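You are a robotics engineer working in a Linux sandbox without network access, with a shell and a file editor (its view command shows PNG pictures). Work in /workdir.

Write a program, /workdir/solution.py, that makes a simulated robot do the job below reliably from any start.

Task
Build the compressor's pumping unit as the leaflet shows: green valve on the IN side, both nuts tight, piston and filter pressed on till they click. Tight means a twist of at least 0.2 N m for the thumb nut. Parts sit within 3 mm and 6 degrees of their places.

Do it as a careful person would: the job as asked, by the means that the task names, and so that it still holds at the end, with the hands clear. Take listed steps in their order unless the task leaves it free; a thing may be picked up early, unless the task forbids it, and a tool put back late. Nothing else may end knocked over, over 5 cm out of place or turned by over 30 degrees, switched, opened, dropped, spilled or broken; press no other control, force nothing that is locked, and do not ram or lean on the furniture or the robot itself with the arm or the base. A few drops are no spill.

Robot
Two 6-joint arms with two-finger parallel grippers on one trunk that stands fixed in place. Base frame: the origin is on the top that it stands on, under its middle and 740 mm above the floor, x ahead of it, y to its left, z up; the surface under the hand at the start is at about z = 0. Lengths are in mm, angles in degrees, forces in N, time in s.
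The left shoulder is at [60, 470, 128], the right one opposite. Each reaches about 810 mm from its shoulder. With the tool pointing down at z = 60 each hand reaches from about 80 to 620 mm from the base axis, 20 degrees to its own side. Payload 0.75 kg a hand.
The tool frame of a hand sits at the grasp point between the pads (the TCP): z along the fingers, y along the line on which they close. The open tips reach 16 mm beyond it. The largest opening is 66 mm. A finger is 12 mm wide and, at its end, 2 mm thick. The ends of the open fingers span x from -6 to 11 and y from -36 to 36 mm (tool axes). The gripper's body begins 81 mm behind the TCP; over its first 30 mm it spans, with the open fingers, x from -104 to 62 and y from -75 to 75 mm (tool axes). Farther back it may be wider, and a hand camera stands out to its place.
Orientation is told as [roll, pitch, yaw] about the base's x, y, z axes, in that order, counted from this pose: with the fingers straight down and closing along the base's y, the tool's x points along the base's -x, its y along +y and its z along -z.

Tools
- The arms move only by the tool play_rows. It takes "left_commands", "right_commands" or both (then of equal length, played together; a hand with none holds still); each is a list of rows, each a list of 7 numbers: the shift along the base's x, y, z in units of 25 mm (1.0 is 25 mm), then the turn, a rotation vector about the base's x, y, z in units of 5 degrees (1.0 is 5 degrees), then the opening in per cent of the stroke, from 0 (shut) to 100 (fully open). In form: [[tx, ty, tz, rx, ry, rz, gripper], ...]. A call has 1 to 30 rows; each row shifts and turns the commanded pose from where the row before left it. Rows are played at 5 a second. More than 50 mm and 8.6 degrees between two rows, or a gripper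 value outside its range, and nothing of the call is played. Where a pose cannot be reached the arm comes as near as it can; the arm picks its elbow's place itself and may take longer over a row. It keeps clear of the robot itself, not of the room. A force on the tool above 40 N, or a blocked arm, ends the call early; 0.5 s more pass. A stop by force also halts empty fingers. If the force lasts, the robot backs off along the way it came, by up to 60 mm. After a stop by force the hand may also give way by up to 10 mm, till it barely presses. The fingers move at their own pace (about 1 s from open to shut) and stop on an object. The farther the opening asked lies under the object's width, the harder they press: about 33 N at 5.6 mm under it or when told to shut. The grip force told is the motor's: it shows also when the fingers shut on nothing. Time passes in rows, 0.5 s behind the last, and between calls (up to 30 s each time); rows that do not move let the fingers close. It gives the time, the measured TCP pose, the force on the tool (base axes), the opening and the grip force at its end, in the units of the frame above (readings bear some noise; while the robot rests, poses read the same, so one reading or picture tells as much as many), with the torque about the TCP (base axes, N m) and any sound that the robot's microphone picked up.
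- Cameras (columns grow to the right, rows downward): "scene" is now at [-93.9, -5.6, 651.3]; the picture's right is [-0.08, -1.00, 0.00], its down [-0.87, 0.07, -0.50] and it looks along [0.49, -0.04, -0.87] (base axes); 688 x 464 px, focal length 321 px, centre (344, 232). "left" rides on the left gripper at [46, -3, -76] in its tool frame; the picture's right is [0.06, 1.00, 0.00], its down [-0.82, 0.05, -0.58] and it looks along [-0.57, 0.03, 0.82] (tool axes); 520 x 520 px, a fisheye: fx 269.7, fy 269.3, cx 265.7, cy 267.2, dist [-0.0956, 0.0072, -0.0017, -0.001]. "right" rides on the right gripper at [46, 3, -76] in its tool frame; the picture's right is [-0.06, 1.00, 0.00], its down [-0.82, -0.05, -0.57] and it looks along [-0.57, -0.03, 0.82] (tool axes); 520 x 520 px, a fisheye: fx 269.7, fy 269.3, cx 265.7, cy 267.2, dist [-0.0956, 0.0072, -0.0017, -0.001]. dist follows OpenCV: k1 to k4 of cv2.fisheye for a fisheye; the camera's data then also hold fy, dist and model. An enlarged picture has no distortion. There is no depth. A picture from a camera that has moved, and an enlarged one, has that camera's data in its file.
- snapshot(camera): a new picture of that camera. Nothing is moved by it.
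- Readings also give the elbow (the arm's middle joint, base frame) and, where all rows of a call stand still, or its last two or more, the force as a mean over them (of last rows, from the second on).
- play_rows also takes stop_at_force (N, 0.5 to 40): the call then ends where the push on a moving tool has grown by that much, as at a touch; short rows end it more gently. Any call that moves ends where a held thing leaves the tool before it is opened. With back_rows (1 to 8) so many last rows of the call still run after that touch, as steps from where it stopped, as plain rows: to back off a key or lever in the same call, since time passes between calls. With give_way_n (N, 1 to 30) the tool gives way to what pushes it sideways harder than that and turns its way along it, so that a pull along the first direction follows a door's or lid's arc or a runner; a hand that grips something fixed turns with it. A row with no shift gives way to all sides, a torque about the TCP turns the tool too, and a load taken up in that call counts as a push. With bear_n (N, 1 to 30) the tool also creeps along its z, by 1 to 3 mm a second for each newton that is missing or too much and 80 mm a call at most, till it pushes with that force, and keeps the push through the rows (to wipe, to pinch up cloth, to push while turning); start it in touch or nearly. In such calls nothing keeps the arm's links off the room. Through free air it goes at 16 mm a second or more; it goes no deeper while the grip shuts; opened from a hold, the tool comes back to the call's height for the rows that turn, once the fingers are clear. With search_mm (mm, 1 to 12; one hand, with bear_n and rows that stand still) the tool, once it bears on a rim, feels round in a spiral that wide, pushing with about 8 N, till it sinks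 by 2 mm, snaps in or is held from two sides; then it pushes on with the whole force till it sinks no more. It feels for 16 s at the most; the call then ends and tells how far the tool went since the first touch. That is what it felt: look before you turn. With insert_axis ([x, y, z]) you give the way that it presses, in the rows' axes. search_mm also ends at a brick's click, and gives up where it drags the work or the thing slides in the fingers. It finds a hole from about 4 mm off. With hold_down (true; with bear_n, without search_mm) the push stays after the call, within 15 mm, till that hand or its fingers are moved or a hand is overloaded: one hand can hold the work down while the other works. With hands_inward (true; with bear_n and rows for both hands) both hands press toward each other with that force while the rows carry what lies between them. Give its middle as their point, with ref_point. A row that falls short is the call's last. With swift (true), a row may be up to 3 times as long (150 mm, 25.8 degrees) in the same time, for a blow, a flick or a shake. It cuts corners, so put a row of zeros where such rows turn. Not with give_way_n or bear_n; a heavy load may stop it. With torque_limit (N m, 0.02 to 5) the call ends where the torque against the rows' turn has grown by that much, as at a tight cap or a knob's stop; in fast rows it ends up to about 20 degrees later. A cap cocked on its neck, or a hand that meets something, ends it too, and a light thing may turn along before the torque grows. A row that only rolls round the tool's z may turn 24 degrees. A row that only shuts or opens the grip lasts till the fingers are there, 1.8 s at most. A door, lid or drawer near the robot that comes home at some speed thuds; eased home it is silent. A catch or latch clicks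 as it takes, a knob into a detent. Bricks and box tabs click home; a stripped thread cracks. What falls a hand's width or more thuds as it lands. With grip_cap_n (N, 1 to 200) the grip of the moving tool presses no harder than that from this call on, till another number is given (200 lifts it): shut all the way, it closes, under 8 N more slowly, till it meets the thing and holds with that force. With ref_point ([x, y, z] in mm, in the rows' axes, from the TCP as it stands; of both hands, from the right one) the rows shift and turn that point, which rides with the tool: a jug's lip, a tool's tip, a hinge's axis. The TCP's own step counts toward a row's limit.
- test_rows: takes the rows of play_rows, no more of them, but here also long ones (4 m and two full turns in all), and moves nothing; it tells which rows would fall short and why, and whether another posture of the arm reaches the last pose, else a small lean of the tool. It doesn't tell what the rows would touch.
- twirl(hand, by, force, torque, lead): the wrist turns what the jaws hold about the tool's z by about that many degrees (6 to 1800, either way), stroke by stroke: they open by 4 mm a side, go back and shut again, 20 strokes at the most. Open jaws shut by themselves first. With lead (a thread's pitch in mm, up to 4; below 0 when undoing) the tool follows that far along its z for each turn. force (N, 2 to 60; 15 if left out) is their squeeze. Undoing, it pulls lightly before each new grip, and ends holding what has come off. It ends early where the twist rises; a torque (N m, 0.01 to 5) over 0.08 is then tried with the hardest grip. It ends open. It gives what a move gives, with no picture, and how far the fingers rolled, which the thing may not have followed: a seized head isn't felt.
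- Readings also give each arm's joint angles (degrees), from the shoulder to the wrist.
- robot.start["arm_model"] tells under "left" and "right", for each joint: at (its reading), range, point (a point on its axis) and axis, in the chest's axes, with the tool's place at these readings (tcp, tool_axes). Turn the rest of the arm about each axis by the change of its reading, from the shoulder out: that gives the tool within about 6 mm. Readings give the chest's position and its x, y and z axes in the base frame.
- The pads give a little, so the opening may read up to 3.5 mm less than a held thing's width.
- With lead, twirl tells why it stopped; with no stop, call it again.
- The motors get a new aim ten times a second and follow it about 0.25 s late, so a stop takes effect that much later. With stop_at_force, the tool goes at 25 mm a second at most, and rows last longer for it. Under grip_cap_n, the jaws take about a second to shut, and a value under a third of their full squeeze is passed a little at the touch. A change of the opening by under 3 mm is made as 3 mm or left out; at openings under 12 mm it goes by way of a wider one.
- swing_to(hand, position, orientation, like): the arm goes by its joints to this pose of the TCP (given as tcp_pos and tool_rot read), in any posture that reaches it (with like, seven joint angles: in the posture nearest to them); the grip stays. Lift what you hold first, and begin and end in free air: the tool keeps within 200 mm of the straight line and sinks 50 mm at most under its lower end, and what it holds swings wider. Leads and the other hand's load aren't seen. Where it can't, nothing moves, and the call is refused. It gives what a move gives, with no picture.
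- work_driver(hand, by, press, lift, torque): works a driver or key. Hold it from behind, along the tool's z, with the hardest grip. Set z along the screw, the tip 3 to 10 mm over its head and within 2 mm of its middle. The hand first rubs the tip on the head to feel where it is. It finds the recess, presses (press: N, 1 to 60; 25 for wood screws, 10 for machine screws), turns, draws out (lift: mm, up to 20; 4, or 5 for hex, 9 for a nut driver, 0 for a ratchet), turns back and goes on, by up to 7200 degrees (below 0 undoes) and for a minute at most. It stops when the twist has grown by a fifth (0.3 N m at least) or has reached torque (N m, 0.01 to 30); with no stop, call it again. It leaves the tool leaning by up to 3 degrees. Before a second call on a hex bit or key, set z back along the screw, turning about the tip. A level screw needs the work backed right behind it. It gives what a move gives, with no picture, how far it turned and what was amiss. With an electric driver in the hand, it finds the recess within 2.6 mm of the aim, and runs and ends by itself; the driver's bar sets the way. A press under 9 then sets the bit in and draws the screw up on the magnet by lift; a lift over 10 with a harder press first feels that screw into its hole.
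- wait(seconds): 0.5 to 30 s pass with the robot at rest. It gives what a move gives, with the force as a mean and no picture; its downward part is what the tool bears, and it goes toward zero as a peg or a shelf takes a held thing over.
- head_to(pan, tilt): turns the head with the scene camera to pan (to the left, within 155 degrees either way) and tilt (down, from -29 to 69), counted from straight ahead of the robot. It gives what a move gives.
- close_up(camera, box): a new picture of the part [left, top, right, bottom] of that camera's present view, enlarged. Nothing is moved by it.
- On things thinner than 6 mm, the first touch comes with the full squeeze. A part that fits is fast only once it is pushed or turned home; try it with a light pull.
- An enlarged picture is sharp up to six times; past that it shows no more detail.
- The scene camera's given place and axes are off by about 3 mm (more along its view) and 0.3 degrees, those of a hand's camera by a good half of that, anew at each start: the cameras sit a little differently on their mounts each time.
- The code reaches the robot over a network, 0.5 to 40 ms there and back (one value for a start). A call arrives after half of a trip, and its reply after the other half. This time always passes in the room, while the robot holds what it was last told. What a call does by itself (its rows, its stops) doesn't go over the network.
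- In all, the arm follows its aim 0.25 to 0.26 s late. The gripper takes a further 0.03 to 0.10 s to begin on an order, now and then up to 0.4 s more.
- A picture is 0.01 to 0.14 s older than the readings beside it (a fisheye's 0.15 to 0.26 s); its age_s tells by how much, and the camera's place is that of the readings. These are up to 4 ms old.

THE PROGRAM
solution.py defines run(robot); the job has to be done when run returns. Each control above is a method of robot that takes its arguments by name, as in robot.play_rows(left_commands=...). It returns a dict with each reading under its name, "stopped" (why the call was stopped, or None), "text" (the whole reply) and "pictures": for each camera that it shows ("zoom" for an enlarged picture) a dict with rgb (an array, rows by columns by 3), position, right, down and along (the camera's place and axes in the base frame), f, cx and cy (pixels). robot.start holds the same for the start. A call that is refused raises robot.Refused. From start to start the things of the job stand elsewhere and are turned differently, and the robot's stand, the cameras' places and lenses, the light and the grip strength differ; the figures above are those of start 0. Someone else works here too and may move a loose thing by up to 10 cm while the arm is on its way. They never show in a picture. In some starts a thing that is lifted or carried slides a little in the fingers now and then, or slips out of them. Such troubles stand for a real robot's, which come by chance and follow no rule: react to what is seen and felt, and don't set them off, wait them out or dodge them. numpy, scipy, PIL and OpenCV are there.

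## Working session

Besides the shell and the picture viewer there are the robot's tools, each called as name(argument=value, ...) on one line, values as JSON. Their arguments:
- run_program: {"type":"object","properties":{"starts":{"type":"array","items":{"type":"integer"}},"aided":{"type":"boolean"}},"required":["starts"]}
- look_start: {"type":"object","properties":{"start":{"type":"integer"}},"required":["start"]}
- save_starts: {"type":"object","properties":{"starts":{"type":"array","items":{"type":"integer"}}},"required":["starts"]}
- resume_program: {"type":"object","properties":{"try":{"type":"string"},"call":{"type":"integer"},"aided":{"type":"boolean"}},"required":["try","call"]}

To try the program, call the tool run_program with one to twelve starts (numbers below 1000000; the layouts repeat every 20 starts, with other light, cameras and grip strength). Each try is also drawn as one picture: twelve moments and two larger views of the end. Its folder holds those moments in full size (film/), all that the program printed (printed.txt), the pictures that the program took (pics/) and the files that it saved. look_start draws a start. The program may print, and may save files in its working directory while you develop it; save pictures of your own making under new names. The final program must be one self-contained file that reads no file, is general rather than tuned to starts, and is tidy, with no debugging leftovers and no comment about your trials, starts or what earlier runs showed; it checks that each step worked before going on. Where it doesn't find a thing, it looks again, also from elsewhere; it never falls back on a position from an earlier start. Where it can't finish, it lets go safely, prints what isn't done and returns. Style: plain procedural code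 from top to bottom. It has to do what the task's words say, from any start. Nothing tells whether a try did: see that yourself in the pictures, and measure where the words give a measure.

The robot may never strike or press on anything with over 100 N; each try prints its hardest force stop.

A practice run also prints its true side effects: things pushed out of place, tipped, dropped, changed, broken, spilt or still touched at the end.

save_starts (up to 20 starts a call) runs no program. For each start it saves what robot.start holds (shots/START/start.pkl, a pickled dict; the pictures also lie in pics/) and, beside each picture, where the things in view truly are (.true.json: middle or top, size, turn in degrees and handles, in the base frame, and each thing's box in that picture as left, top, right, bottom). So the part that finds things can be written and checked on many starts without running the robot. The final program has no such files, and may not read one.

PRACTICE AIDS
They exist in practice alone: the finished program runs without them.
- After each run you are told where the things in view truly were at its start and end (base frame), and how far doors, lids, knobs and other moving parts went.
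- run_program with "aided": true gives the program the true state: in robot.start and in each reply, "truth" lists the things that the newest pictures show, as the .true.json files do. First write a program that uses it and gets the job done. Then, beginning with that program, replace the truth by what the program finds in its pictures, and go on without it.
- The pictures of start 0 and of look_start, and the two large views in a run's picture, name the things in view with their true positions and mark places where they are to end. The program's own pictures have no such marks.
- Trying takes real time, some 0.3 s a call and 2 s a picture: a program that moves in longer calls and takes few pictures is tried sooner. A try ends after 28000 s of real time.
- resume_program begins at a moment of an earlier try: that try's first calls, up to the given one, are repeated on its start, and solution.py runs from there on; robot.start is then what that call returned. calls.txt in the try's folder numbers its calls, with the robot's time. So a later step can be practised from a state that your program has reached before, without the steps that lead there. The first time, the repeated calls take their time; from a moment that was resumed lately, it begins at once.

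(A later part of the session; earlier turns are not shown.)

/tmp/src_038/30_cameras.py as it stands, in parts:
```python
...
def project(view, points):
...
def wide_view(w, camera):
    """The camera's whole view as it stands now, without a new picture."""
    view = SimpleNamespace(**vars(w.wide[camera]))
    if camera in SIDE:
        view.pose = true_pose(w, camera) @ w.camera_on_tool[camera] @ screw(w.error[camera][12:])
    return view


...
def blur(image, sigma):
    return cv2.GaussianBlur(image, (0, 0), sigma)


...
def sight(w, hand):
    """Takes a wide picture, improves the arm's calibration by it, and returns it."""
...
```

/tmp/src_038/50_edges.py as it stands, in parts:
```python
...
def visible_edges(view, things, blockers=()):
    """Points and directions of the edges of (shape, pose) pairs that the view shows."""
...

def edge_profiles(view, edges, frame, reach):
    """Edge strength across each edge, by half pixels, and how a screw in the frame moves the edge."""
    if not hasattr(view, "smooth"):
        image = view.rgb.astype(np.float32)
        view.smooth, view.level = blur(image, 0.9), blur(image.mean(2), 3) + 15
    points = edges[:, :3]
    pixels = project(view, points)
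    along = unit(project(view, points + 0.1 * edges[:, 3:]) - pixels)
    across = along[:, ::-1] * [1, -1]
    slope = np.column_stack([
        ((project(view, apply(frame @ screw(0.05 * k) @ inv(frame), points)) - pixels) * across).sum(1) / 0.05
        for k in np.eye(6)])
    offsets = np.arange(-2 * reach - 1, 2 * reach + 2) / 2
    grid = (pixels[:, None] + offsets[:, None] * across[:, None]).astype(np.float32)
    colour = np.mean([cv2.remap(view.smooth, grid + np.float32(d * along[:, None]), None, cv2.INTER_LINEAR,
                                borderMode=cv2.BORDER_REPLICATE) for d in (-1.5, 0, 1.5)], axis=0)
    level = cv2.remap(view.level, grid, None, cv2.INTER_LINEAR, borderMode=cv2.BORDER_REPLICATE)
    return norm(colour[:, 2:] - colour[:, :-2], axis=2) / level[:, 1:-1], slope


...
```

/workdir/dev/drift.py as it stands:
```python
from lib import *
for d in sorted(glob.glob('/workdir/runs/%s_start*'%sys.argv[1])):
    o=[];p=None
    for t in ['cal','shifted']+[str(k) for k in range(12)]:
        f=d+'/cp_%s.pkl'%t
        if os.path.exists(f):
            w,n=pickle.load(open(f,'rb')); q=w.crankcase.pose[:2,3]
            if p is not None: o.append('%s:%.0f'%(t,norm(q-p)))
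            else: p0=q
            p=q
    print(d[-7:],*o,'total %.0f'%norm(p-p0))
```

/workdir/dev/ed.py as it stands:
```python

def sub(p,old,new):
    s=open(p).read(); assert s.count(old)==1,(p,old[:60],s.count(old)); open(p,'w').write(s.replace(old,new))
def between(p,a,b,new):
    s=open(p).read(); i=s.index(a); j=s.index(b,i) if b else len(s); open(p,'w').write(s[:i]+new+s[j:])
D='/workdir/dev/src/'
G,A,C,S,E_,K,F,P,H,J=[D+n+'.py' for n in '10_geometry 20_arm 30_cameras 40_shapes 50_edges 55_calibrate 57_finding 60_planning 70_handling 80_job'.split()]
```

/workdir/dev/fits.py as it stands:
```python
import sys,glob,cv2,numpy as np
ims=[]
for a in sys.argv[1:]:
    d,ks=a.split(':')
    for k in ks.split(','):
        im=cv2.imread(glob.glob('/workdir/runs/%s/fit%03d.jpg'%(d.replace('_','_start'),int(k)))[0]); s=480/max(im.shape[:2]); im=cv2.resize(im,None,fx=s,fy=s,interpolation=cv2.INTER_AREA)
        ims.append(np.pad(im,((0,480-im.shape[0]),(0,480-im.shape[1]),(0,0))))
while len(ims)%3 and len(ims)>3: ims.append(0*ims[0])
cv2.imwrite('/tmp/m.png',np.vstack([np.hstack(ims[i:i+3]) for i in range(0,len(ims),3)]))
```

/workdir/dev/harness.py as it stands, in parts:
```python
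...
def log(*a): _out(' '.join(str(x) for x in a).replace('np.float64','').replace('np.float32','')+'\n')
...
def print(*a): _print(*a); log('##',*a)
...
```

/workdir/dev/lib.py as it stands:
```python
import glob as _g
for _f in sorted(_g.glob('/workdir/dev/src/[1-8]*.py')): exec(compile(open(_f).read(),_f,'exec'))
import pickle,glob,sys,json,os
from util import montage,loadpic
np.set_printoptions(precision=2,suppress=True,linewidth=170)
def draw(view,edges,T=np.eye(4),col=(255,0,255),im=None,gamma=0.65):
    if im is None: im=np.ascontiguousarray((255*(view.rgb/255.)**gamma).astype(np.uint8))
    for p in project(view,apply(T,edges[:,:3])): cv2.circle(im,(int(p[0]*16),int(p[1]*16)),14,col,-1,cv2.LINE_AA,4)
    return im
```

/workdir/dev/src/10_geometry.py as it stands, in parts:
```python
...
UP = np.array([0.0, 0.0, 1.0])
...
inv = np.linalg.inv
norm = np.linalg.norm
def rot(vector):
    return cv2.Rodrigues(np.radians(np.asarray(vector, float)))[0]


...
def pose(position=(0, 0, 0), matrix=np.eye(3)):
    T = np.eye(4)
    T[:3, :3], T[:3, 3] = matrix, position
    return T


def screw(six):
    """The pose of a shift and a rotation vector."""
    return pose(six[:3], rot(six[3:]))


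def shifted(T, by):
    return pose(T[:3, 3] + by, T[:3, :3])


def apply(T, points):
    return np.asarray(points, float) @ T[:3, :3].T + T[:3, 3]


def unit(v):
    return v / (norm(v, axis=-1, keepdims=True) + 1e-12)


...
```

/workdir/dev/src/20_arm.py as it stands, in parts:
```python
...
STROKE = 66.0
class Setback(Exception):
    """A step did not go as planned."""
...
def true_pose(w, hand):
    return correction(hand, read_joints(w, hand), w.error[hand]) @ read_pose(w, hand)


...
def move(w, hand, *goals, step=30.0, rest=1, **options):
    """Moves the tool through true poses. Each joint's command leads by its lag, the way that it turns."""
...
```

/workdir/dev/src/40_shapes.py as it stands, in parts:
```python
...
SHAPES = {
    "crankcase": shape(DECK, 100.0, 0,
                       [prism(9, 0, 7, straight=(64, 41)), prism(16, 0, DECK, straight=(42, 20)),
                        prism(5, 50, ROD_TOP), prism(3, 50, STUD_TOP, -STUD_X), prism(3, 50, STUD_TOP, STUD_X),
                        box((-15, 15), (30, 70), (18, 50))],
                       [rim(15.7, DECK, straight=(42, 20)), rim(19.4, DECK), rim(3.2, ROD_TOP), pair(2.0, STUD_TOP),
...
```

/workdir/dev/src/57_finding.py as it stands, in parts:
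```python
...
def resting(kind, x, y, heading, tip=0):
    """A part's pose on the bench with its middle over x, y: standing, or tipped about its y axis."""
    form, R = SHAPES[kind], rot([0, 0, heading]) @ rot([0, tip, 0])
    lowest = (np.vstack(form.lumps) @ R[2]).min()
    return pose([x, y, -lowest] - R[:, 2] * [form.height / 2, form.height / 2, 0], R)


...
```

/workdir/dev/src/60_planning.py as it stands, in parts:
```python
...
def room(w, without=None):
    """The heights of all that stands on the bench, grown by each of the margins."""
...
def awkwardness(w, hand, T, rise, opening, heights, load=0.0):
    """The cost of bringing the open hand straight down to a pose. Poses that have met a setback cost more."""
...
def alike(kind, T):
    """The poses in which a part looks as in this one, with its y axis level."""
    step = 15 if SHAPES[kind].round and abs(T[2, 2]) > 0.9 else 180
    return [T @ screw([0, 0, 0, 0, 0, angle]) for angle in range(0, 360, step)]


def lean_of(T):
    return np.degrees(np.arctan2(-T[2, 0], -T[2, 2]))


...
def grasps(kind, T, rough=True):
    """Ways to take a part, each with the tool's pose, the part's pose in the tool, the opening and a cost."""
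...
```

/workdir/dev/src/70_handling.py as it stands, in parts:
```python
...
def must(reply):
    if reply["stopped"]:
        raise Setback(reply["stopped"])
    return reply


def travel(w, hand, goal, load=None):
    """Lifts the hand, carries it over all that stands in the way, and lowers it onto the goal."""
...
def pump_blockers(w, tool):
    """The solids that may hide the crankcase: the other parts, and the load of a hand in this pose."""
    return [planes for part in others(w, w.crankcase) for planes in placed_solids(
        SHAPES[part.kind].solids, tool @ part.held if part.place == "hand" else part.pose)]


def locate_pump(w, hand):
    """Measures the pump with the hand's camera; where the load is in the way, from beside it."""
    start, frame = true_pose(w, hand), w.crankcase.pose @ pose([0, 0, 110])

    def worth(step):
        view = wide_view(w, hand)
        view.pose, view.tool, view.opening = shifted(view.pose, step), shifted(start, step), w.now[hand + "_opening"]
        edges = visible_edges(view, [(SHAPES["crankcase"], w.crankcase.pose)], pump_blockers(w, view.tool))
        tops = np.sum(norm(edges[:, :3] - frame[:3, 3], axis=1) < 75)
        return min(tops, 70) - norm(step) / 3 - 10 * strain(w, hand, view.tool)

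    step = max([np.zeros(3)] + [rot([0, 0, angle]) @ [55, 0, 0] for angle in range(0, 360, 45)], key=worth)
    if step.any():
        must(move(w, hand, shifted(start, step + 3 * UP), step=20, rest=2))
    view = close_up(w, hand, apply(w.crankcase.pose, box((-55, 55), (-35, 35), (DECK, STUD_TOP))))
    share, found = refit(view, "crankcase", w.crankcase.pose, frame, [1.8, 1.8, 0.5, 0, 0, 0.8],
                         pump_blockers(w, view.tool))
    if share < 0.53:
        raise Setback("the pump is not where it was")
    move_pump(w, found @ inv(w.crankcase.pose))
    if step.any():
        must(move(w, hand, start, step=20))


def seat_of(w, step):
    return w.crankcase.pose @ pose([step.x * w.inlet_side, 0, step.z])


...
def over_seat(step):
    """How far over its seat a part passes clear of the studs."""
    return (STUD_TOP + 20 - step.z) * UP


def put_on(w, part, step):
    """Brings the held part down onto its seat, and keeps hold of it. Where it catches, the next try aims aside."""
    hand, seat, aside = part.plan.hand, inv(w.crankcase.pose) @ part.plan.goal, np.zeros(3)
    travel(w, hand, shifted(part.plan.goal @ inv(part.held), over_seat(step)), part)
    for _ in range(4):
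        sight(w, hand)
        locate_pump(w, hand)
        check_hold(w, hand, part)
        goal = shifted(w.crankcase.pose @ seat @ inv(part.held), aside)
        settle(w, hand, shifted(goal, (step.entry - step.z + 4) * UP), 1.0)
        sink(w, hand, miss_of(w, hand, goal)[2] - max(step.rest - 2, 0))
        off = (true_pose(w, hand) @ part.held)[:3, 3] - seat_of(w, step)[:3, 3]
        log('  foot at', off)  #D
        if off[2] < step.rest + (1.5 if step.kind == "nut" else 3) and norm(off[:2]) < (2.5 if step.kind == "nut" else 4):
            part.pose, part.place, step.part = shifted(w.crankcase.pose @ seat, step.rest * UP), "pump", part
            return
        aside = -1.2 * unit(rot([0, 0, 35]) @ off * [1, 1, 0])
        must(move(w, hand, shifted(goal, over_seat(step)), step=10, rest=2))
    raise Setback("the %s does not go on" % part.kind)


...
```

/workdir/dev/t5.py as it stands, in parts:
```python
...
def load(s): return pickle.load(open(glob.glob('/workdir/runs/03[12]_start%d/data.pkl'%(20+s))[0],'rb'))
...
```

resume_program(try="059_start96", call=94, aided=true)

```text
start 96: the program ran to its end; ended at 233 s after 45 calls; force stops 0; side effects: none; picture: runs/060_start96/film.png
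truly, at the start (base frame, mm): cylinder liner middle [323.0, 9.0, 25.0], turned 162.0 degrees; finned cylinder middle [251.0, 224.0, 23.0], turned -154.0 degrees; valve plate middle [47.0, 313.0, 5.0], turned -65.0 degrees; inlet valve middle [295.0, -266.0, 10.0], turned 86.0 degrees; outlet valve middle [245.0, -187.0, 10.0], turned 111.0 degrees; cylinder head middle [179.0, -220.0, 18.0], turned 87.0 degrees; black spacer middle [71.0, -181.0, 4.0], turned -66.0 degrees; black spacer middle [267.0, -19.0, 4.0], turned 127.0 degrees; piston middle [157.0, 229.0, 14.0], turned 173.0 degrees; thumb nut middle [151.0, -374.0, 7.0], turned 149.0 degrees; thumb nut middle [-48.0, -273.0, 7.0], turned -54.0 degrees; intake filter middle [2.0, -138.0, 15.0], turned -78.0 degrees; regulator bonnet middle [255.0, 620.0, 32.0], turned -90.0 degrees; pressure gauge middle [140.0, 623.0, 43.0], turned -90.0 degrees; wooden stand middle [140.0, 675.0, 11.0], turned -90.0 degrees; blue coupler middle [140.0, 727.0, 34.0], turned -90.0 degrees
truly, at the end (base frame, mm): cylinder liner middle [170.0, -19.0, 87.0], turned -140.0 degrees; finned cylinder middle [171.0, -19.0, 89.0], turned 90.0 degrees; valve plate middle [47.0, 313.0, 5.0], turned -65.0 degrees; inlet valve middle [295.0, -266.0, 10.0], turned 86.0 degrees; outlet valve middle [245.0, -187.0, 10.0], turned 111.0 degrees; cylinder head middle [179.0, -220.0, 18.0], turned 87.0 degrees; black spacer middle [71.0, -181.0, 4.0], turned -66.0 degrees; black spacer middle [267.0, -19.0, 4.0], turned 127.0 degrees; piston middle [170.0, -19.0, 86.0], turned 129.0 degrees; thumb nut middle [151.0, -374.0, 7.0], turned 149.0 degrees; thumb nut middle [-48.0, -273.0, 7.0], turned -54.0 degrees; intake filter middle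 [2.0, -138.0, 15.0], turned -78.0 degrees; pump crankcase middle [180.0, -19.0, 81.0], turned -90.0 degrees; leaflet middle [512.0, 13.0, 133.0], turned -86.0 degrees
```

```bash
cd /workdir; cut -c1-200 runs/060_start96/log.txt | sed -n 12,70p
```

```text
  gripped 51.8 29.4 [ 1.  -0.1 -0.2]
   . 106 l 7 [243.5 227.8  83.2] [ 69.   -1.5 125.  -26.5  60.8 106.9] [  0.9  -0.1 -11.4] tq 5.9 [('finned', [247.0, 226.0, 64.0]), ('pump c', [180.0, -21.0, 81.0])]
   . 107 l 8 [243.8 223.6 242.5] [ 69.1 -10.  102.  -23.   89.4  92.6] [  0.4   0.2 -11.7] tq 5.7 [('finned', [248.0, 222.0, 223.0]), ('pump c', [180.0, -21.0, 81.0])]
   . 108 l 18 [171.7 -17.6 228.7] [ 74.   13.4  75.5  10.2  68.  -19.8] [-3.5  9.5 -8.7] tq 9.5 [('finned', [172.0, -21.0, 210.0]), ('pump c', [180.0, -21.0, 81.0])]
   . 109 l 3 [169.  -19.3 218.7] [ 75.   12.2  79.4   8.8  63.1 -19.2] [  3.  -12.3  -3.2] tq 9.5 [('finned', [170.0, -23.0, 200.0]), ('pump c', [180.0, -21.0, 81.0])]
[1]  fit crankcase [ 0.5 -1.3  0. ] [-0.  -0.   0.2] [0.98] 36
[2]  fit finned cylinder [-0.2  0.1  0.2] [-0.2 -0.1 -0.2] [0.92] 351
   . 113 l 2 [171.5 -19.5 215.9] [ 75.   12.   80.3   8.1  61.8 -18.9] [  4.3 -12.8  -3.1] tq 9.5 [('finned', [173.0, -23.0, 198.0]), ('pump c', [180.0, -21.0, 81.0])]
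   . 114 l 4 [169.5 -19.7 205.2] [ 75.2  12.   82.4   8.1  59.5 -18.8] [ 1.9 -5.3 -2.7] tq 9.5 [('finned', [171.0, -23.0, 187.0]), ('pump c', [180.0, -21.0, 81.0])]
   . 115 l 5 [170.2 -19.6 206.8] [ 75.1  12.   82.1   8.2  59.9 -19.2] [ 1.2 -4.9 -1.8] tq 9.5 [('finned', [172.0, -23.0, 189.0]), ('pump c', [180.0, -21.0, 81.0])]
  settle [1.3 0.5 9.3] [-0.7  0.3 -1.4] [-0.   0.4  0.2]
   . 116 l 3 [170.  -19.7 201.6] [ 75.1  11.9  83.3   8.4  58.4 -19.4] [ 0.7 -1.9  6.8] tq 9.4 [('finned', [171.0, -23.0, 184.0]), ('pump c', [180.0, -21.0, 81.0])]
   . 117 l 2 [169.5 -19.3 201.1] [ 75.1  11.4  84.2   8.6  57.4 -19.5] [ 0.1 -1.9  7.6] tq 9.4 [('finned', [171.0, -23.0, 183.0]), ('pump c', [180.0, -21.0, 81.0])]
   . 118 l 2 [169.5 -19.2 201. ] [ 75.1  11.2  84.7   8.8  56.8 -19.7] [-0.6  2.3 10.3] tq 9.4 [('finned', [171.0, -23.0, 183.0]), ('pump c', [180.0, -21.0, 81.0])]
  sink 9>5.2 5>0.5 5>0.1 left 94.3 [-0.6, 2.3, 10.3]
  foot at [-0.6 -0.3 94.4]
   . 119 l 5 [170.6 -19.3 213.3] [ 75.3  12.5  79.9   7.6  62.4 -18.2] [ -1.3  10.5 -10. ] tq 9.5 [('finned', [172.0, -23.0, 195.0]), ('pump c', [180.0, -21.0, 81.0])]
   . 121 l 5 [228.8 -19.5 214.2] [ 67.9  16.4  74.1  10.6  65.5 -25.5] [ -4.    9.9 -10.4] tq 10.0 [('finned', [230.0, -23.0, 196.0]), ('pump c', [180.0, -21.0, 81.0])]
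[3]  fit crankcase [-0.1  1.9  0.1] [ 0.  -0.   0.3] [0.74, 0.69] 134
   . 123 l 5 [166.3 -21.3 211.1] [ 75.9  13.   79.5   7.1  62.8 -17.8] [  3.1 -13.   -2.7] tq 9.5 [('finned', [168.0, -24.0, 193.0]), ('pump c', [180.0, -21.0, 81.0])]
[4]  fit finned cylinder [-0.  1.  0.] [1.9 0.1 0. ] [0.93] 347
   . 125 l 2 [173.1 -15.5 216.4] [ 74.4  10.2  83.3   8.9  58.8 -19.4] [  3.1 -11.7  -3.6] tq 9.3 [('finned', [175.0, -20.0, 198.0]), ('pump c', [180.0, -21.0, 81.0])]
   . 126 l 4 [169.2 -16.3 208.6] [ 75.   10.2  84.8   9.   57.2 -19.6] [ 0.9 -2.1 -2.3] tq 9.3 [('finned', [171.0, -20.0, 190.0]), ('pump c', [180.0, -21.0, 81.0])]
   . 127 l 5 [171.2 -16.4 208. ] [ 74.6  10.2  84.9   9.2  57.  -20. ] [ 0.8 -0.8 -2.1] tq 9.3 [('finned', [173.0, -20.0, 190.0]), ('pump c', [180.0, -21.0, 81.0])]
  settle [2.5 1.2 9.7] [-1.4  0.4  1.9] [0.6 0.3 1.3]
   . 128 l 3 [170.  -16.6 200.9] [ 74.6  10.3  86.4   9.7  55.2 -20.1] [-0.6 -1.7  0. ] tq 9.3 [('finned', [171.0, -21.0, 183.0]), ('pump c', [180.0, -21.0, 81.0])]
   . 129 l 5 [169.5 -16.2 185.9] [ 74.7  10.6  88.8   9.9  52.6 -20.5] [ 1.  -1.4 -1.8] tq 9.3 [('finned', [171.0, -20.0, 168.0]), ('pump c', [180.0, -21.0, 81.0])]
   . 130 l 5 [169.  -16.1 170. ] [ 74.7  11.   91.3  10.4  49.5 -21.4] [-0.7 -2.1 -2. ] tq 9.3 [('finned', [170.0, -20.0, 152.0]), ('pump c', [180.0, -21.0, 81.0])]
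   . 131 l 5 [169.2 -16.  155.6] [ 74.8  11.5  93.6  10.7  46.4 -21.9] [ 0.4 -4.  -1.4] tq 9.3 [('finned', [170.0, -20.0, 138.0]), ('pump c', [180.0, -21.0, 81.0])]
   . 132 l 5 [168.9 -15.8 140.4] [ 74.7  12.3  95.5  11.2  43.8 -22.8] [-0.3 -4.8 -1.1] tq 9.3 [('finned', [170.0, -20.0, 122.0]), ('pump c', [180.0, -21.0, 81.0])]
   . 133 l 5 [168.7 -14.9 124.7] [ 74.8  12.9  97.8  11.4  40.5 -23.2] [ 0.2 -5.3 -1.7] tq 9.3 [('finned', [170.0, -19.0, 107.0]), ('pump c', [180.0, -20.0, 81.0])]
   . 134 l 5 [168.7 -14.6 108.9] [ 74.8  14.   99.6  11.9  37.8 -23.9] [ 0.5 -5.2 -0.8] tq 9.4 [('finned', [170.0, -19.0, 91.0]), ('pump c', [180.0, -19.0, 81.0])]
   . 135 l 2 [169.  -14.7 107.4] [ 74.8  14.   99.9  12.2  37.1 -23.9] [-0.3 -3.6  1.8] tq 9.4 [('finned', [170.0, -19.0, 90.0]), ('pump c', [180.0, -19.0, 81.0])]
  sink 9>7.1 16>15.0 16>15.9 16>14.4 16>15.2 16>15.7 16>15.8 4>1.5 left 0.7 [-0.3, -3.6, 1.8]
  foot at [-1.1  1.8  0.8]
   . 136 l 2 [169.2 -14.6 107.2] [ 74.8  14.   99.9  12.2  37.1 -23.8] [ 0.  -3.  -0.6] tq 9.4 [('finned', [171.0, -19.0, 89.0]), ('pump c', [180.0, -19.0, 81.0])]
   . 137 l 1 [169.4 -14.5 107.1] [ 74.8  14.  100.   12.   37.1 -23.8] [ 0.  -2.3 -0.3] tq 9.4 [('finned', [171.0, -19.0, 89.0]), ('pump c', [180.0, -19.0, 81.0])]
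   . 138 l 11 [171.  -17.6 229.9] [ 74.7   9.4  82.4   9.2  58.9 -19.3] [ 0.7  0.6 -3.9] tq 9.2 [('finned', [171.0, -19.0, 89.0]), ('pump c', [180.0, -19.0, 81.0])]
[5]  seated 0.0 [0.4 1.9 0.2] 0.96 164
== checkpoint 2 call 139 t 232.9
```

```bash
cd /workdir; cat > solution.py <<'EOF'
def run(robot):
    s=robot.start
    print({k:v for k,v in s.items() if k.startswith('left') or k=='stopped'})
    r=robot.wait(seconds=1.0)
    print(r['left_tcp_pos'],r['left_joint angles'])
EOF
```

```text
(no output)
```

resume_program(try="059_start96", call=122)

```text
start 96: the program ran to its end; ended at 214 s after 1 calls; force stops 0; side effects: pump barrel is still touched; picture: runs/061_start96/film.png
truly, at the start (base frame, mm): cylinder liner middle [323.0, 9.0, 25.0], turned 162.0 degrees; finned cylinder middle [251.0, 224.0, 23.0], turned -154.0 degrees; valve plate middle [47.0, 313.0, 5.0], turned -65.0 degrees; inlet valve middle [295.0, -266.0, 10.0], turned 86.0 degrees; outlet valve middle [245.0, -187.0, 10.0], turned 111.0 degrees; cylinder head middle [179.0, -220.0, 18.0], turned 87.0 degrees; black spacer middle [71.0, -181.0, 4.0], turned -66.0 degrees; black spacer middle [267.0, -19.0, 4.0], turned 127.0 degrees; piston middle [157.0, 229.0, 14.0], turned 173.0 degrees; thumb nut middle [151.0, -374.0, 7.0], turned 149.0 degrees; thumb nut middle [-48.0, -273.0, 7.0], turned -54.0 degrees; intake filter middle [2.0, -138.0, 15.0], turned -78.0 degrees; regulator bonnet middle [255.0, 620.0, 32.0], turned -90.0 degrees; pressure gauge middle [140.0, 623.0, 43.0], turned -90.0 degrees; wooden stand middle [140.0, 675.0, 11.0], turned -90.0 degrees; blue coupler middle [140.0, 727.0, 34.0], turned -90.0 degrees
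truly, at the end (base frame, mm): cylinder liner middle [157.0, -27.0, 87.0], turned -148.0 degrees; finned cylinder middle [179.0, -23.0, 185.0], turned 90.0 degrees; valve plate middle [47.0, 313.0, 5.0], turned -65.0 degrees; inlet valve middle [295.0, -266.0, 10.0], turned 86.0 degrees; outlet valve middle [245.0, -187.0, 10.0], turned 111.0 degrees; cylinder head middle [179.0, -220.0, 18.0], turned 87.0 degrees; black spacer middle [71.0, -181.0, 4.0], turned -66.0 degrees; black spacer middle [267.0, -19.0, 4.0], turned 127.0 degrees; piston middle [157.0, -27.0, 86.0], turned 120.0 degrees; thumb nut middle [151.0, -374.0, 7.0], turned 149.0 degrees; thumb nut middle [-48.0, -273.0, 7.0], turned -54.0 degrees; intake filter middle [2.0, -138.0, 15.0], turned -78.0 degrees; pump crankcase middle [167.0, -29.0, 81.0], turned -99.0 degrees; leaflet middle [512.0, 13.0, 133.0], turned -86.0 degrees
{'stopped': None, 'left_tcp_pos': [174.4, -27.5, 206.2], 'left_tool_rot': [0.4, -25.0, -91.4], 'left_ft_force': [5.2, -12.8, -4.5], 'left_ft_torque': [0.19, -0.1, 0.09], 'left_opening': 51.8, 'left_grip_force': 29.4, 'left_joint angles': [74.4, 13.8, 0.0, 79.6, 7.6, 62.7, -19.0], 'left_elbow': [95.0, 344.9, 405.1], "left joints allow a turn about the tool's z of": [150.0, -190.0]}
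[174.1, -27.4, 206.4] [74.4, 13.7, 0.0, 79.7, 7.6, 62.6, -19.0]
```

```bash
cd /workdir; cat dev/tblock.py | head -20; cat > dev/tview.py <<'EOF'
from lib import *
import lib,time
w,n=pickle.load(open('/workdir/runs/059_start96/cp_1.pkl','rb'))
hand='left'
def info(view,edges):
    if len(edges)<3: return 0
    p=edges[:,:3]; px=project(view,p); across=unit(project(view,p+.1*edges[:,3:])-px)[:,::-1]*[1,-1]
    sl=np.column_stack([((project(view,p+k)-px)*across).sum(1) for k in np.eye(3)[:2]])
    sl/=norm(project(view,p+view.pose[:3,0])-px,axis=1)[:,None]
    return np.linalg.eigvalsh(sl.T@sl)[0]
for si,kind in ((2,'finned cylinder'),(3,'valve plate'),(6,'head')):
  step=w.steps[si]; seat=seat_of(w,step); part=[p for p in w.parts if p.kind==kind][0]; part.place='hand'
  if si==6:
    for j in (4,5):
        q=[p for p in w.parts if p.kind==w.steps[j].kind][0]; q.place='pump'; q.pose=seat_of(w,w.steps[j])
  for g in grasps(kind,resting(kind,0,0,0),rough=False):
    L=round(lean_of(g.tool))
    if g.tool[1,1]<.999 or abs(L)>30 or L%15: continue
    part.held=g.held; start=shifted(alike(kind,seat)[0]@inv(g.held),over_seat(step)); out=[]
    for st in [np.zeros(3)]+[rot([0,0,a])@[r,0,0] for r in (55,90) for a in range(0,360,45)]:
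        st=start[:3,:3]@rot([0,L,0])@st
        view=SimpleNamespace(**vars(w.wide[hand])); view.tool=shifted(start,st); view.pose=view.tool@w.camera_on_tool[hand]; view.opening=52
        e=visible_edges(view,[(SHAPES['crankcase'],w.crankcase.pose)],pump_blockers(w,view.tool))
        out.append('%2d/%-2d'%(info(view,e),np.sum(norm(e[:,:3]-(w.crankcase.pose[:3,3]+110*UP),axis=1)<75)))
    print(kind[:3],'%3d'%L,*out)
  part.place='pump'; part.pose=seat
EOF
cd dev; python3 tview.py
```

```text
from lib import *
import time
exec(open('truthw.py').read())
L=pickle.load(open('layouts.pkl','rb'))
import lib; lib.log=print; lib.robot_allows=robot_allows=lambda *a:True
def tau(w,h,T,load): return shoulder_torque(h,T,joints_for(w,h,T),load)
for s in map(int,sys.argv[1:]):
    w=SimpleNamespace(setbacks=[],error={h:np.zeros(18) for h in SIDE}); parts_from_truth(w,L[s],s); t0=time.time()
    for k,z in (('piston',72),('liner',62)):
        part=[p for p in w.parts if p.kind==k][0]; part.pose=w.crankcase.pose@pose([0,0,z]); part.place='pump'
    k='finned cylinder'; part=[p for p in w.parts if p.kind==k][0]; seat=w.crankcase.pose@pose([0,0,66]); o=str(part.pose[:2,3].astype(int))
    for i in range(4):
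        p=plan_move(w,part,seat)
        if p is None: o+='NONE'; break
        G=p.goal@inv(p.held); rise=116 if p.final else 45
        o+=' %s%d/%d%s t%.1f/%.1f/%.1f c%.1f'%(p.hand[0].upper(),round(lean_of(p.tool)),round(lean_of(G)),'' if p.clean else '~',tau(w,p.hand,p.tool,6.2),tau(w,p.hand,G,6.2),tau(w,p.hand,shifted(G,rise*UP),6.2),p.total)
        part.pose=p.goal
        if p.final: break
        o+=' > %s'%p.goal[:2,3].astype(int)
    print(s,w.crankcase.pose[:2,3].astype(int),o,'%.0fs'%(time.time()-t0),flush=True)
fin -30  0/0   5/25  0/4  14/39  0/16  4/18  0/0   9/24  0/0  15/68  4/38 18/82 27/111 11/56 23/79 17/76  9/45
fin -15  0/0   0/0   0/0  22/41 16/43 16/70  9/37  4/13  0/0   4/28  8/30 18/82 46/143 12/90 35/124 17/75  6/30
fin   0 12/11  0/0   0/0  36/59 34/101 16/105 35/99 18/24  0/0   0/0   6/24 46/139 53/131 13/135 41/113 39/112  4/23
fin  15 20/57  2/0  16/11 38/100 31/109  0/63 33/102 39/94 13/4   0/0  24/46 56/164 36/100 35/102 39/97 55/134 10/6 
fin  30  1/78 19/9  19/35 21/93  5/41 11/65  3/36 23/93 19/27  5/0  25/66 34/154 25/92 21/78 27/92 40/152 20/22
val -30  0/0   5/43  8/39  8/44  4/34  4/42  5/30 11/46  5/35  4/62  3/16 10/46 17/88  3/56 17/84  9/48  8/44
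val -15  0/0   4/32  9/30 11/46 19/62  5/55 15/55 10/43  5/25  3/43 12/20 11/51 38/100  7/73 37/98 10/51 12/46
val   0 12/11  3/20 11/37 19/53 36/84  5/58 32/73 18/51  6/25  2/38 10/14 23/60 43/74  9/67 48/74 21/55 10/48
val  15 20/38  5/0  28/46 34/77 23/70  0/19 20/63 36/68 19/16  2/24 16/30 38/86 20/61 33/66 24/62 41/84 18/48
val  30 10/68 20/19 19/24 17/84  2/21  0/28  3/19 20/68 20/24 11/12 26/58 27/104 16/53  7/43 19/54 34/100 27/47
hea -30  0/0   5/36  6/27  7/36  5/23  4/32  5/20  7/32  6/23  4/42  0/8   9/40 16/75  3/39 16/74  8/39  5/36
hea -15  0/0   4/20  4/14 10/37  9/43  5/40  7/37  9/31  0/0   3/36  9/16  9/45 32/84  2/33 30/80 10/43  8/37
hea   0 12/11  0/0   1/4  19/47 16/48  4/51 19/49 18/40  0/0   3/26  8/7  21/51 41/62  8/61 41/63 20/48  6/39
hea  15 20/29  5/0  18/14 33/61 13/51  0/0  17/55 35/57 15/12  0/0  15/25 39/83 18/55 30/47 21/55 39/74 16/27
hea  30 10/51 20/17 19/23 17/67  2/18  0/10  3/18 18/57 20/23 10/0  26/46 26/91 15/47  5/36 18/49 32/91 26/28
```

```bash
cd /workdir; python3 - <<'EOF'
exec(open('/workdir/dev/ed.py').read())
between(E_,'def edge_profiles(','    offsets = np.arange(-2 * reach','''def edges_in_picture(view, edges, frame):
    """Each edge's pixel, the ways along and across it, and how far a screw in the frame moves it across."""
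    points = edges[:, :3]
    pixels = project(view, points)
    along = unit(project(view, points + 0.1 * edges[:, 3:]) - pixels)
    across = along[:, ::-1] * [1, -1]
    moved = [project(view, apply(frame @ screw(0.05 * k) @ inv(frame), points)) for k in np.eye(6)]
    return pixels, along, across, np.column_stack([((to - pixels) * across).sum(1) / 0.05 for to in moved])


def edge_profiles(view, edges, frame, reach):
    """Edge strength across each edge, by half pixels, and how a screw in the frame moves the edge."""
    if not hasattr(view, "smooth"):
        image = view.rgb.astype(np.float32)
        view.smooth, view.level = blur(image, 0.9), blur(image.mean(2), 3) + 15
    pixels, along, across, slope = edges_in_picture(view, edges, frame)
''')
between(H,'def locate_pump(','    if step.any():\n        must(move(w, hand, shifted(start, step + 3','''def locate_pump(w, hand):
    """Measures the pump with the hand's camera; where the load is in the way, from beside it."""
    start, frame, heights = true_pose(w, hand), w.crankcase.pose @ pose([0, 0, 110]), room(w)

    def worth(step):
        view = wide_view(w, hand)
        view.pose, view.tool, view.opening = shifted(view.pose, step), shifted(start, step), w.now[hand + "_opening"]
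        edges = visible_edges(view, [(SHAPES["crankcase"], w.crankcase.pose)], pump_blockers(w, view.tool))
        slope = edges_in_picture(view, edges, frame)[3][:, :2]
        sureness = np.linalg.eigvalsh(slope.T @ slope)[0]
        log('    view', step, round(sureness), round(awkwardness(w, hand, view.tool, 0, STROKE, heights), 1)) if 0 else 0  #D
        return min(sureness, 45) - norm(step) / 4.5 - 4 * awkwardness(w, hand, view.tool, 0, STROKE, heights)

    step = max([rot([0, 0, angle]) @ [far, 0, 0] for far in (0, 55, 90) for angle in range(0, 360 if far else 1, 45)],
               key=worth)
    log('  aside', step, round(worth(step)), round(worth(0 * step)) if worth(0 * step) > -1e9 else '-inf') if step.any() else 0  #D
''')
sub(H,'''    travel(w, hand, shifted(part.plan.goal @ inv(part.held), over_seat(step)), part)
    for _ in range(4):
        sight(w, hand)
''','''    for _ in range(4):
        travel(w, hand, shifted(w.crankcase.pose @ seat @ inv(part.held), over_seat(step)), part)
        sight(w, hand)
''')
sub(H,'''        must(move(w, hand, shifted(goal, over_seat(step)), step=10, rest=2))
    raise Setback("the %s does not go on"''','''    raise Setback("the %s does not go on"''')
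EOF
sed -n '/^def edges_in_picture/,/^def edge_peaks/p' dev/src/50_edges.py; sed -n '/^def locate_pump/,/^def seat_of/p' dev/src/70_handling.py
cd dev; python3 - <<'EOF'
s=open('tview.py').read()
a=s.index("    if len(edges)<3"); b=s.index("for si,kind")
s=s[:a]+"    sl=edges_in_picture(view,edges,w.crankcase.pose@pose([0,0,110]))[3][:,:2]\n    return np.linalg.eigvalsh(sl.T@sl)[0]\n"+s[b:]
s=s.replace("(6,'head')","(6,'head'),(7,'spacer'),(9,'nut'),(11,'filter')").replace("out.append('%2d/%-2d'%(info(view,e),np.sum(norm(e[:,:3]-(w.crankcase.pose[:3,3]+110*UP),axis=1)<75)))","out.append('%3d'%info(view,e))")
open('tview.py','w').write(s)
EOF
python3 tview.py
```

```text
def edges_in_picture(view, edges, frame):
    """Each edge's pixel, the ways along and across it, and how far a screw in the frame moves it across."""
    points = edges[:, :3]
    pixels = project(view, points)
    along = unit(project(view, points + 0.1 * edges[:, 3:]) - pixels)
    across = along[:, ::-1] * [1, -1]
    moved = [project(view, apply(frame @ screw(0.05 * k) @ inv(frame), points)) for k in np.eye(6)]
    return pixels, along, across, np.column_stack([((to - pixels) * across).sum(1) / 0.05 for to in moved])


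def edge_profiles(view, edges, frame, reach):
    """Edge strength across each edge, by half pixels, and how a screw in the frame moves the edge."""
    if not hasattr(view, "smooth"):
        image = view.rgb.astype(np.float32)
        view.smooth, view.level = blur(image, 0.9), blur(image.mean(2), 3) + 15
    pixels, along, across, slope = edges_in_picture(view, edges, frame)
    offsets = np.arange(-2 * reach - 1, 2 * reach + 2) / 2
    grid = (pixels[:, None] + offsets[:, None] * across[:, None]).astype(np.float32)
    colour = np.mean([cv2.remap(view.smooth, grid + np.float32(d * along[:, None]), None, cv2.INTER_LINEAR,
                                borderMode=cv2.BORDER_REPLICATE) for d in (-1.5, 0, 1.5)], axis=0)
    level = cv2.remap(view.level, grid, None, cv2.INTER_LINEAR, borderMode=cv2.BORDER_REPLICATE)
    return norm(colour[:, 2:] - colour[:, :-2], axis=2) / level[:, 1:-1], slope


def edge_peaks(strength):
def locate_pump(w, hand):
    """Measures the pump with the hand's camera; where the load is in the way, from beside it."""
    start, frame, heights = true_pose(w, hand), w.crankcase.pose @ pose([0, 0, 110]), room(w)

    def worth(step):
        view = wide_view(w, hand)
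        view.pose, view.tool, view.opening = shifted(view.pose, step), shifted(start, step), w.now[hand + "_opening"]
        edges = visible_edges(view, [(SHAPES["crankcase"], w.crankcase.pose)], pump_blockers(w, view.tool))
        slope = edges_in_picture(view, edges, frame)[3][:, :2]
        sureness = np.linalg.eigvalsh(slope.T @ slope)[0]
        log('    view', step, round(sureness), round(awkwardness(w, hand, view.tool, 0, STROKE, heights), 1)) if 0 else 0  #D
        return min(sureness, 45) - norm(step) / 4.5 - 4 * awkwardness(w, hand, view.tool, 0, STROKE, heights)

    step = max([rot([0, 0, angle]) @ [far, 0, 0] for far in (0, 55, 90) for angle in range(0, 360 if far else 1, 45)],
               key=worth)
    log('  aside', step, round(worth(step)), round(worth(0 * step)) if worth(0 * step) > -1e9 else '-inf') if step.any() else 0  #D
    if step.any():
        must(move(w, hand, shifted(start, step + 3 * UP), step=20, rest=2))
    view = close_up(w, hand, apply(w.crankcase.pose, box((-55, 55), (-35, 35), (DECK, STUD_TOP))))
    share, found = refit(view, "crankcase", w.crankcase.pose, frame, [1.8, 1.8, 0.5, 0, 0, 0.8],
                         pump_blockers(w, view.tool))
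    if share < 0.53:
        raise Setback("the pump is not where it was")
    move_pump(w, found @ inv(w.crankcase.pose))
    if step.any():
        must(move(w, hand, start, step=20))


def seat_of(w, step):
fin -30   0  14   0  24   0  12   0  20   0  19   5  19  43  14  36  18  13
fin -15   0   0   0  33  27  28  21  11   0   7   7  21  70  18  54  19   9
fin   0  12   0   0  52  54  33  54  25   0   0   6  51  89  40  64  41   6
fin  15  28   2  16  65  85   1  85  62  12   0  29  74  61  75  63  66  10
fin  30   3  21  28  52   7  17   5  53  27   5  33  55  50  62  49  57  22
val -30   0  17  20  23  15  13  15  28  18  10   3  17  39   8  37  14  13
val -15   0  12  18  29  62  18  44  26  14   7  11  17  73  29  67  15  15
val   0  15   9  25  44 102  24  76  40  14   5  10  34  82  47  85  29  12
val  15  34   5  55  76 101   0  86  71  27   3  17  61  55  93  58  57  19
val  30  43  33  33  61   4   0   5  60  32  13  41  53  44  59  45  56  39
hea -30   0  16  18  21  15  13  14  19  17  10   0  14  37   7  35  13  11
hea -15   0  12   9  27  30  18  21  24   0   7   9  16  63   6  57  15  11
hea   0  14   0   1  42  42  22  45  38   0   5   7  31  74  42  78  27   8
hea  15  33   5  20  71  63   0  74  67  16   0  16  61  52  84  53  54  17
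hea  30  40  32  32  61   3   0   5  56  32  12  40  50  43  54  44  51  35
spa -30  54  73  71  39  61  96  99  50  77  58  32  56  46  70  52  61  38
spa -15  55  47  56  69  62  29  82  68  63  43  26  58  73  88  68  70  27
spa   0  65  57  50  72  88  50  90  72  62  31  39  59 103  62 102  65  39
spa  15  75  48  38  65  85  76  84  64  43  36  34  57  78  38  86  57  33
spa  30  64  32  36  55  52  65  52  57  36  29  28  46  25  36  26  48  29
nut -30  32  65  58  32  56  56  85  38  60  58  32  55  44  41  44  55  35
nut -15  55  35  49  59  49  28  68  57  53  37  23  58  66  67  56  63  21
nut   0  51  45  48  66  75  48  77  68  57  20  38  58  91  62  91  58  32
nut  15  55  42  38  61  78  74  76  59  42  26  33  53  67  38  76  53  32
nut  30  58  32  34  53  48  54  46  54  35  29  27  43  25  36  26  44  29
fil -30  27  15  30  14  15   0  15   9  27  16  14  25  38  21  35  31  23
fil -15  10  30  38  21  46  35  46  22  35   9  28  29  67  57  66  30  27
fil   0  29  42  43  28  40  30  40  27  42  21  25  29  64  62  64  31  32
fil  15  28  31  39  33  33  29  34  30  36  33  29  45  43  56  44  45  32
fil  30   3  29  36  18  26  29  27  19  36  26  28  17  35  39  35  18  26
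```

```bash
cd /workdir; python3 - <<'EOF'
exec(open('/workdir/dev/ed.py').read())
sub(H,"""        log('    view', step, round(sureness), round(awkwardness(w, hand, view.tool, 0, STROKE, heights), 1)) if 0 else 0  #D
""","")
sub(H,"min(sureness, 45)","min(sureness, 40)")
EOF
grep -n -E "^nut|twist|##|>> |checkpoint (9|10)|survey" runs/059_start68/log.txt | cut -c1-150 | tail -50; python3 dev/drift.py 059
```

```text
2:survey cra[323  29] val[337 244] nut[153 -70] nut[ 345 -355] gre[ 276 -155] spa[242 -37] hea[ 395 -177] spa[ 325 -160] fin[430 204] pis[496 308] red
16:  >> 72 play_rows snap
108:nut left leans 15/15 cost 1.1/4.3 True 300  t 504.9 call 323
113:## Trouble with the nut: the pump is not where it was
116:survey cra[322  30] nut[ 205 -106] nut[ 345 -355] fil[433  86]L missing []
117:nut left leans 10/10 cost 0.7/3.2 True 300  t 570.4 call 364
126:  twist 0.02 z 160.8 [ 2.4  0.  16.2] 24.9 22.9 
129:  twist 0.01 z 160.2 [ 2.8  0.4 14.4] 24.9 27.8 
132:  twist 0.03 z 159.4 [ 4.3  0.2 17.6] 24.9 22.6 
135:  twist 0.00 z 158.8 [ 3.4  0.1 16.6] 24.9 27.9 
138:  twist 0.00 z 158.0 [ 3.8  0.2 16.6] 24.9 22.7 
141:  twist 0.00 z 157.1 [ 4.4  0.3 17.4] 24.9 28.0 
144:  twist 0.00 z 156.3 [ 4.   0.2 17.1] 24.9 27.7 
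147:  >> 450 play_rows stopped in row 7 (left hand): the torque grew by the amount asked; the commanded pose is now the measured one
148:  twist 0.12 z 155.4 [ 1.5 -0.4 19. ] 25.2 27.9 
151:  twist 0.25 z 155.2 [ 3.2 -0.1 18. ] 24.9 27.9 
154:  twist 0.22 z 155.1 [ 4.6 -0.2 16.9] 24.9 28.2 
157:  twist 0.24 z 155.1 [ 3.1 -0.2 17.9] 24.9 27.4 
160:  twist 0.20 z 155.2 [ 3.8 -0.3 18. ] 24.9 27.8 
162:== checkpoint 9 call 510 t 844.4
163:nut right leans 10/10 cost 0.1/4.0 True 165  t 853.5 call 514
172:  twist 0.02 z 160.8 [ 2.9  0.1 19.8] 25.2 23.3 
175:  twist 0.00 z 160.5 [ 2.9  0.  16.9] 25.2 27.7 
178:  twist 0.03 z 160.1 [ 2.2  0.9 17.5] 25.2 28.1 
181:  twist 0.03 z 159.5 [ 0.8  0.2 17.9] 25.2 23.1 
184:  twist 0.03 z 158.9 [ 2.7  0.1 17.6] 24.9 28.2 
187:  twist 0.01 z 158.5 [ 3.   2.6 15.9] 25.2 23.2 
190:  twist 0.00 z 157.9 [ 3.5  1.6 16.7] 25.2 28.0 
193:  twist 0.00 z 157.7 [ 4.6  0.  17.9] 25.2 27.7 
196:  twist 0.00 z 157.2 [ 3.5  1.1 17.5] 25.2 28.0 
199:  twist 0.00 z 156.8 [ 4.5  0.3 17.6] 25.2 22.9 
202:  twist 0.00 z 156.2 [ 3.6  0.5 17.2] 25.2 27.9 
205:  twist 0.02 z 155.8 [ 2.7  0.7 17.5] 25.2 28.1 
208:  twist 0.00 z 155.4 [ 3.4 -0.1 18.1] 24.9 27.9 
211:  >> 664 play_rows stopped in row 4 (right hand): the torque grew by the amount asked; the commanded pose is now the measured one
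212:  twist 0.12 z 154.8 [ 2.2  0.6 15.3] 24.9 27.3 
215:  twist 0.26 z 154.7 [ 2.6  1.  19. ] 24.9 22.7 
218:  twist 0.22 z 154.8 [ 5.7  0.2 16.8] 24.9 28.2 
221:  twist 0.27 z 154.7 [ 3.2  0.5 19.1] 24.9 28.2 
223:== checkpoint 10 call 712 t 1164.0
243:  >> 778 play_rows snap
start62 0:1 1:0 2:1 3:1 4:0 5:0 6:0 7:1 8:0 9:2 10:0 11:1 total 1
start65 0:1 1:0 2:2 3:3 4:0 5:1 6:0 7:1 8:0 9:1 10:2 11:2 total 1
start67 0:0 1:1 2:2 3:3 4:1 5:1 6:1 7:0 8:0 9:4 10:9 11:3 total 9
start68 0:1 1:0 2:1 3:2 4:1 5:1 6:1 7:1 8:1 9:1 10:23 11:5 total 21
start73 0:1 1:0 2:0 3:2 4:0 5:0 6:1 7:1 8:0 9:3 10:2 11:1 total 4
start84 shifted:33 0:1 1:1 2:1 3:2 4:1 5:2 6:1 7:0 8:2 9:1 10:1 11:1 total 33
start92 shifted:31 0:1 1:1 2:0 3:2 4:1 5:2 6:1 7:0 8:1 9:1 10:3 11:2 total 29
start96 0:1 1:1 total 1
start98 0:0 1:1 2:0 3:0 4:1 5:0 6:0 7:0 8:0 9:1 10:2 11:0 total 2
start99 0:1 1:0 2:1 3:1 4:1 5:1 6:0 7:0 8:0 9:1 10:1 11:1 total 1
```

```bash
cd /workdir; grep -n -B7 -A12 "passed its limit" runs/059_start73/log.txt | cut -c1-170 | head -50;  grep -n -B8 -A6 ">>.*passed its limit" runs/059_start98/log.txt | cut -c1-170
```

```text
112-nut right leans 20/20 cost 0.4/7.7 True 90  t 525.6 call 336
113-[38]  locate nut [ 0.1 -0.5 -0. ] 0.99
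114-  settle [-1.1  0.3  8.4] [-1.7 -1.7 -0.6] [ 1.2  1.6 -0.5] [1.2 0.4 0.2]
115-  gripped 24.8 31.6 [ 1.2  0.5 -0.9]
116-[39]  fit crankcase [-0.1  0.3  0. ] [ 0.  -0.   0.2] [0.87] 114
117-[40]  fit nut [-1.1 -0.3  0.5] [ 0.1 -0.2 -0.1] [0.95] 147
118-  settle [4.9 1.9 3.3] [-2.6 -0.5  2.9] [0.1 0.5 5.3] [-0.2 -0.9 -4. ] [ 0.6  0.8 -0.1]
119:  >> 361 play_rows stopped in row 3 (right hand): the force on the tool passed its limit at 40 N (the readings are from after the
120:## Trouble with the nut: stopped in row 3 (right hand): the force on the tool passed its limit at 40 N (t
121-[41]  fit nut [ 0.  -0.9 -0.1] [-0.6  0.1  0. ] [0.97] 149
122-  sink 9>7.6 16>15.2 9>6.2 3>0.6 left 0.5 [-1.4, -4.7, 17.4]
123-survey cra[272  32] nut[ 208 -143] nut[  85 -187] fil[ 337 -174]L missing []
124-nut left leans 20/20 cost 0.6/4.5 True 285  t 609.8 call 386
125-[42]  locate nut [0.6 0.3 1. ] 0.97
126-  settle [0.2 3.3 2.5] [-1.  -0.3 -0.2]
127-  gripped 25.1 25.4 [-1.  -0.2 -0.9]
128-  >> 394 play_rows stopped in row 5 (left hand): the held thing left the tool; the commanded pose is now the measured one
129-## Trouble with the nut: stopped in row 5 (left hand): the held thing left the tool; the commanded pose i
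130-survey cra[272  32] nut[ 208 -145] nut[  85 -187] fil[ 337 -174]L missing []
131-nut left leans -15/-15 cost 2.7/5.8 True 300  t 656.3 call 408
132-[43]  locate nut [0.2 0.8 0.6] 0.95
30-finned cylinder left leans -35/-35 cost 6.2/13.0 [170.  36.   0.]  rough t 181.4 call 106
31-[9]  locate finned cylinder [-0.1  0.7 -0.2] 0.99
32-  settle [ 0.7 -1.9  8.8] [-1.2  0.8  0.2]
33-  gripped 52.0 29.9 [-0.1  1.4 -0.2]
34-[10]  fit finned cylinder [-0.6 -1.8  0.7] [-0.2 -0.1  0.3] [0.59, 0.53] 319
35-  sink 9>9.1 16>15.4 13>8.8 4>0.5 3>0.2 left 1.2 [0.2, 4.2, 10.6]
36-finned cylinder right leans 20/20 cost 1.0/1.9 True   t 218.0 call 130
37-[11]  locate finned cylinder [-0.9  1.3  0.3] 0.99
38:  >> 137 play_rows stopped in row 3 (right hand): the force on the tool passed its limit at 40 N (the readings are from after the
39-## Trouble with the finned cylinder: stopped in row 3 (right hand): the force on the tool passed its limit at 40 N (t
40-survey cra[ 221 -118] val[233 249] nut[ 353 -166] fin[170  39] nut[ 314 -300] fil[ 190 -404]L spa[ 392 -374] hea[ 237 -520] spa[ 260 -429] gre[256   1] red[ 340 -257] 
41-finned cylinder left leans -25/-25 cost 0.7/6.6 [134.  36.   0.]   t 240.7 call 149
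42-[12]  locate finned cylinder [ 0.1  0.5 -0.2] 0.99
43-  settle [ 1.  -1.4  8.8] [-1.4 -1.9  0.2] [0.5 1.1 0.1]
44-  gripped 52.0 29.9 [ 0.9  1.3 -0.4]
```

```bash
cd /workdir; sed -n '163,226p' runs/059_start68/log.txt | grep -v settle | cut -c1-120 | paste - - | cut -c1-170; sed -n '108,116p' runs/059_start68/log.txt | cut -c1-150; python3 dev/fits.py 059_68:37,38,39
```

```text
nut right leans 10/10 cost 0.1/4.0 True 165  t 853.5 call 514	[55]  locate nut [-0.3 -0.2  0.8] 0.99
  gripped 24.9 23.7 [-0.6 -1.   1.1]	[56]  fit crankcase [ 0.4 -0.  -0. ] [ 0.  -0.   0.2] [0.89] 111
[57]  fit nut [-0.4  0.6  0.1] [-0.1  0.   0. ] [0.98] 143	  sink 9>5.0 4>0.1 4>0.2 left 1.8 [9.8, 12.6, 9.7]
  foot at [-0.   0.6  6.3]	  twist 0.02 z 160.8 [ 2.9  0.1 19.8] 25.2 23.3 
[58]  locate nut [-0.4 -0.7  0.3] 0.99	  twist 0.00 z 160.5 [ 2.9  0.  16.9] 25.2 27.7 
[59]  locate nut [-0.3 -0.6  0.1] 1.0	  twist 0.03 z 160.1 [ 2.2  0.9 17.5] 25.2 28.1 
[60]  locate nut [-0.7 -1.9 -0.2] 1.0	  twist 0.03 z 159.5 [ 0.8  0.2 17.9] 25.2 23.1 
[61]  locate nut [-0.9 -1.  -0.2] 1.0	  twist 0.03 z 158.9 [ 2.7  0.1 17.6] 24.9 28.2 
[62]  locate nut [-0.7 -0.9  0.1] 0.99	  twist 0.01 z 158.5 [ 3.   2.6 15.9] 25.2 23.2 
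[63]  locate nut [-2.3 -3.2 -0.3] 1.0	  twist 0.00 z 157.9 [ 3.5  1.6 16.7] 25.2 28.0 
[64]  locate nut [-1.4 -2.6  0.4] 0.99	  twist 0.00 z 157.7 [ 4.6  0.  17.9] 25.2 27.7 
[65]  locate nut [-0.7 -0.9 -0. ] 0.99	  twist 0.00 z 157.2 [ 3.5  1.1 17.5] 25.2 28.0 
[66]  locate nut [-1.8 -1.9  0.1] 0.99	  twist 0.00 z 156.8 [ 4.5  0.3 17.6] 25.2 22.9 
[67]  locate nut [-0.3 -1.2 -0.2] 0.99	  twist 0.00 z 156.2 [ 3.6  0.5 17.2] 25.2 27.9 
[68]  locate nut [-0.9 -1.2  0.1] 0.99	  twist 0.02 z 155.8 [ 2.7  0.7 17.5] 25.2 28.1 
[69]  locate nut [-1.2 -1.4  0. ] 1.0	  twist 0.00 z 155.4 [ 3.4 -0.1 18.1] 24.9 27.9 
[70]  locate nut [-0.2 -0.9 -0.2] 1.0	  >> 664 play_rows stopped in row 4 (right hand): the torque grew by the amount asked; the commanded pose is now the mea
  twist 0.12 z 154.8 [ 2.2  0.6 15.3] 24.9 27.3 	[71]  locate nut [-0.2 -0.3  0.1] 0.99
  twist 0.26 z 154.7 [ 2.6  1.  19. ] 24.9 22.7 	[72]  locate nut [ 0.1 -0.   0.3] 1.0
  twist 0.22 z 154.8 [ 5.7  0.2 16.8] 24.9 28.2 	[73]  locate nut [-0.6 -1.1  0.2] 0.99
  twist 0.27 z 154.7 [ 3.2  0.5 19.1] 24.9 28.2 	[74]  seated 0.0 [-0.7 -0.7  0.4] 0.99 174
== checkpoint 10 call 712 t 1164.0	filter left leans -30/60 cost 0.8/6.0 [386. 180.   0.]   t 1181.7 call 716
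[75]  locate filter [-0.8  0.7  1. ] 0.89	
nut left leans 15/15 cost 1.1/4.3 True 300  t 504.9 call 323
[37]  locate nut [ 0.8 -0.1  0.8] 0.99
  settle [-0.1  1.1  8.3] [ 0.4 -1.2  2.6] [-0.3  0.6 -0.4]
  gripped 24.9 27.8 [-0.3  1.  -2. ]
[38]  fit crankcase [0. 0. 0.] [0. 0. 0.] [-0.02, -0.06] 18
## Trouble with the nut: the pump is not where it was
[39]  fit nut [ 0.  -0.7  0.1] [ 0.4  0.  -0.1] [0.97] 145
  sink 9>9.3 16>15.9 4>0.7 4>0.3 3>0.0 left 1.4 [-0.5, 4.1, 12.4]
survey cra[322  30] nut[ 205 -106] nut[ 345 -355] fil[433  86]L missing []
```

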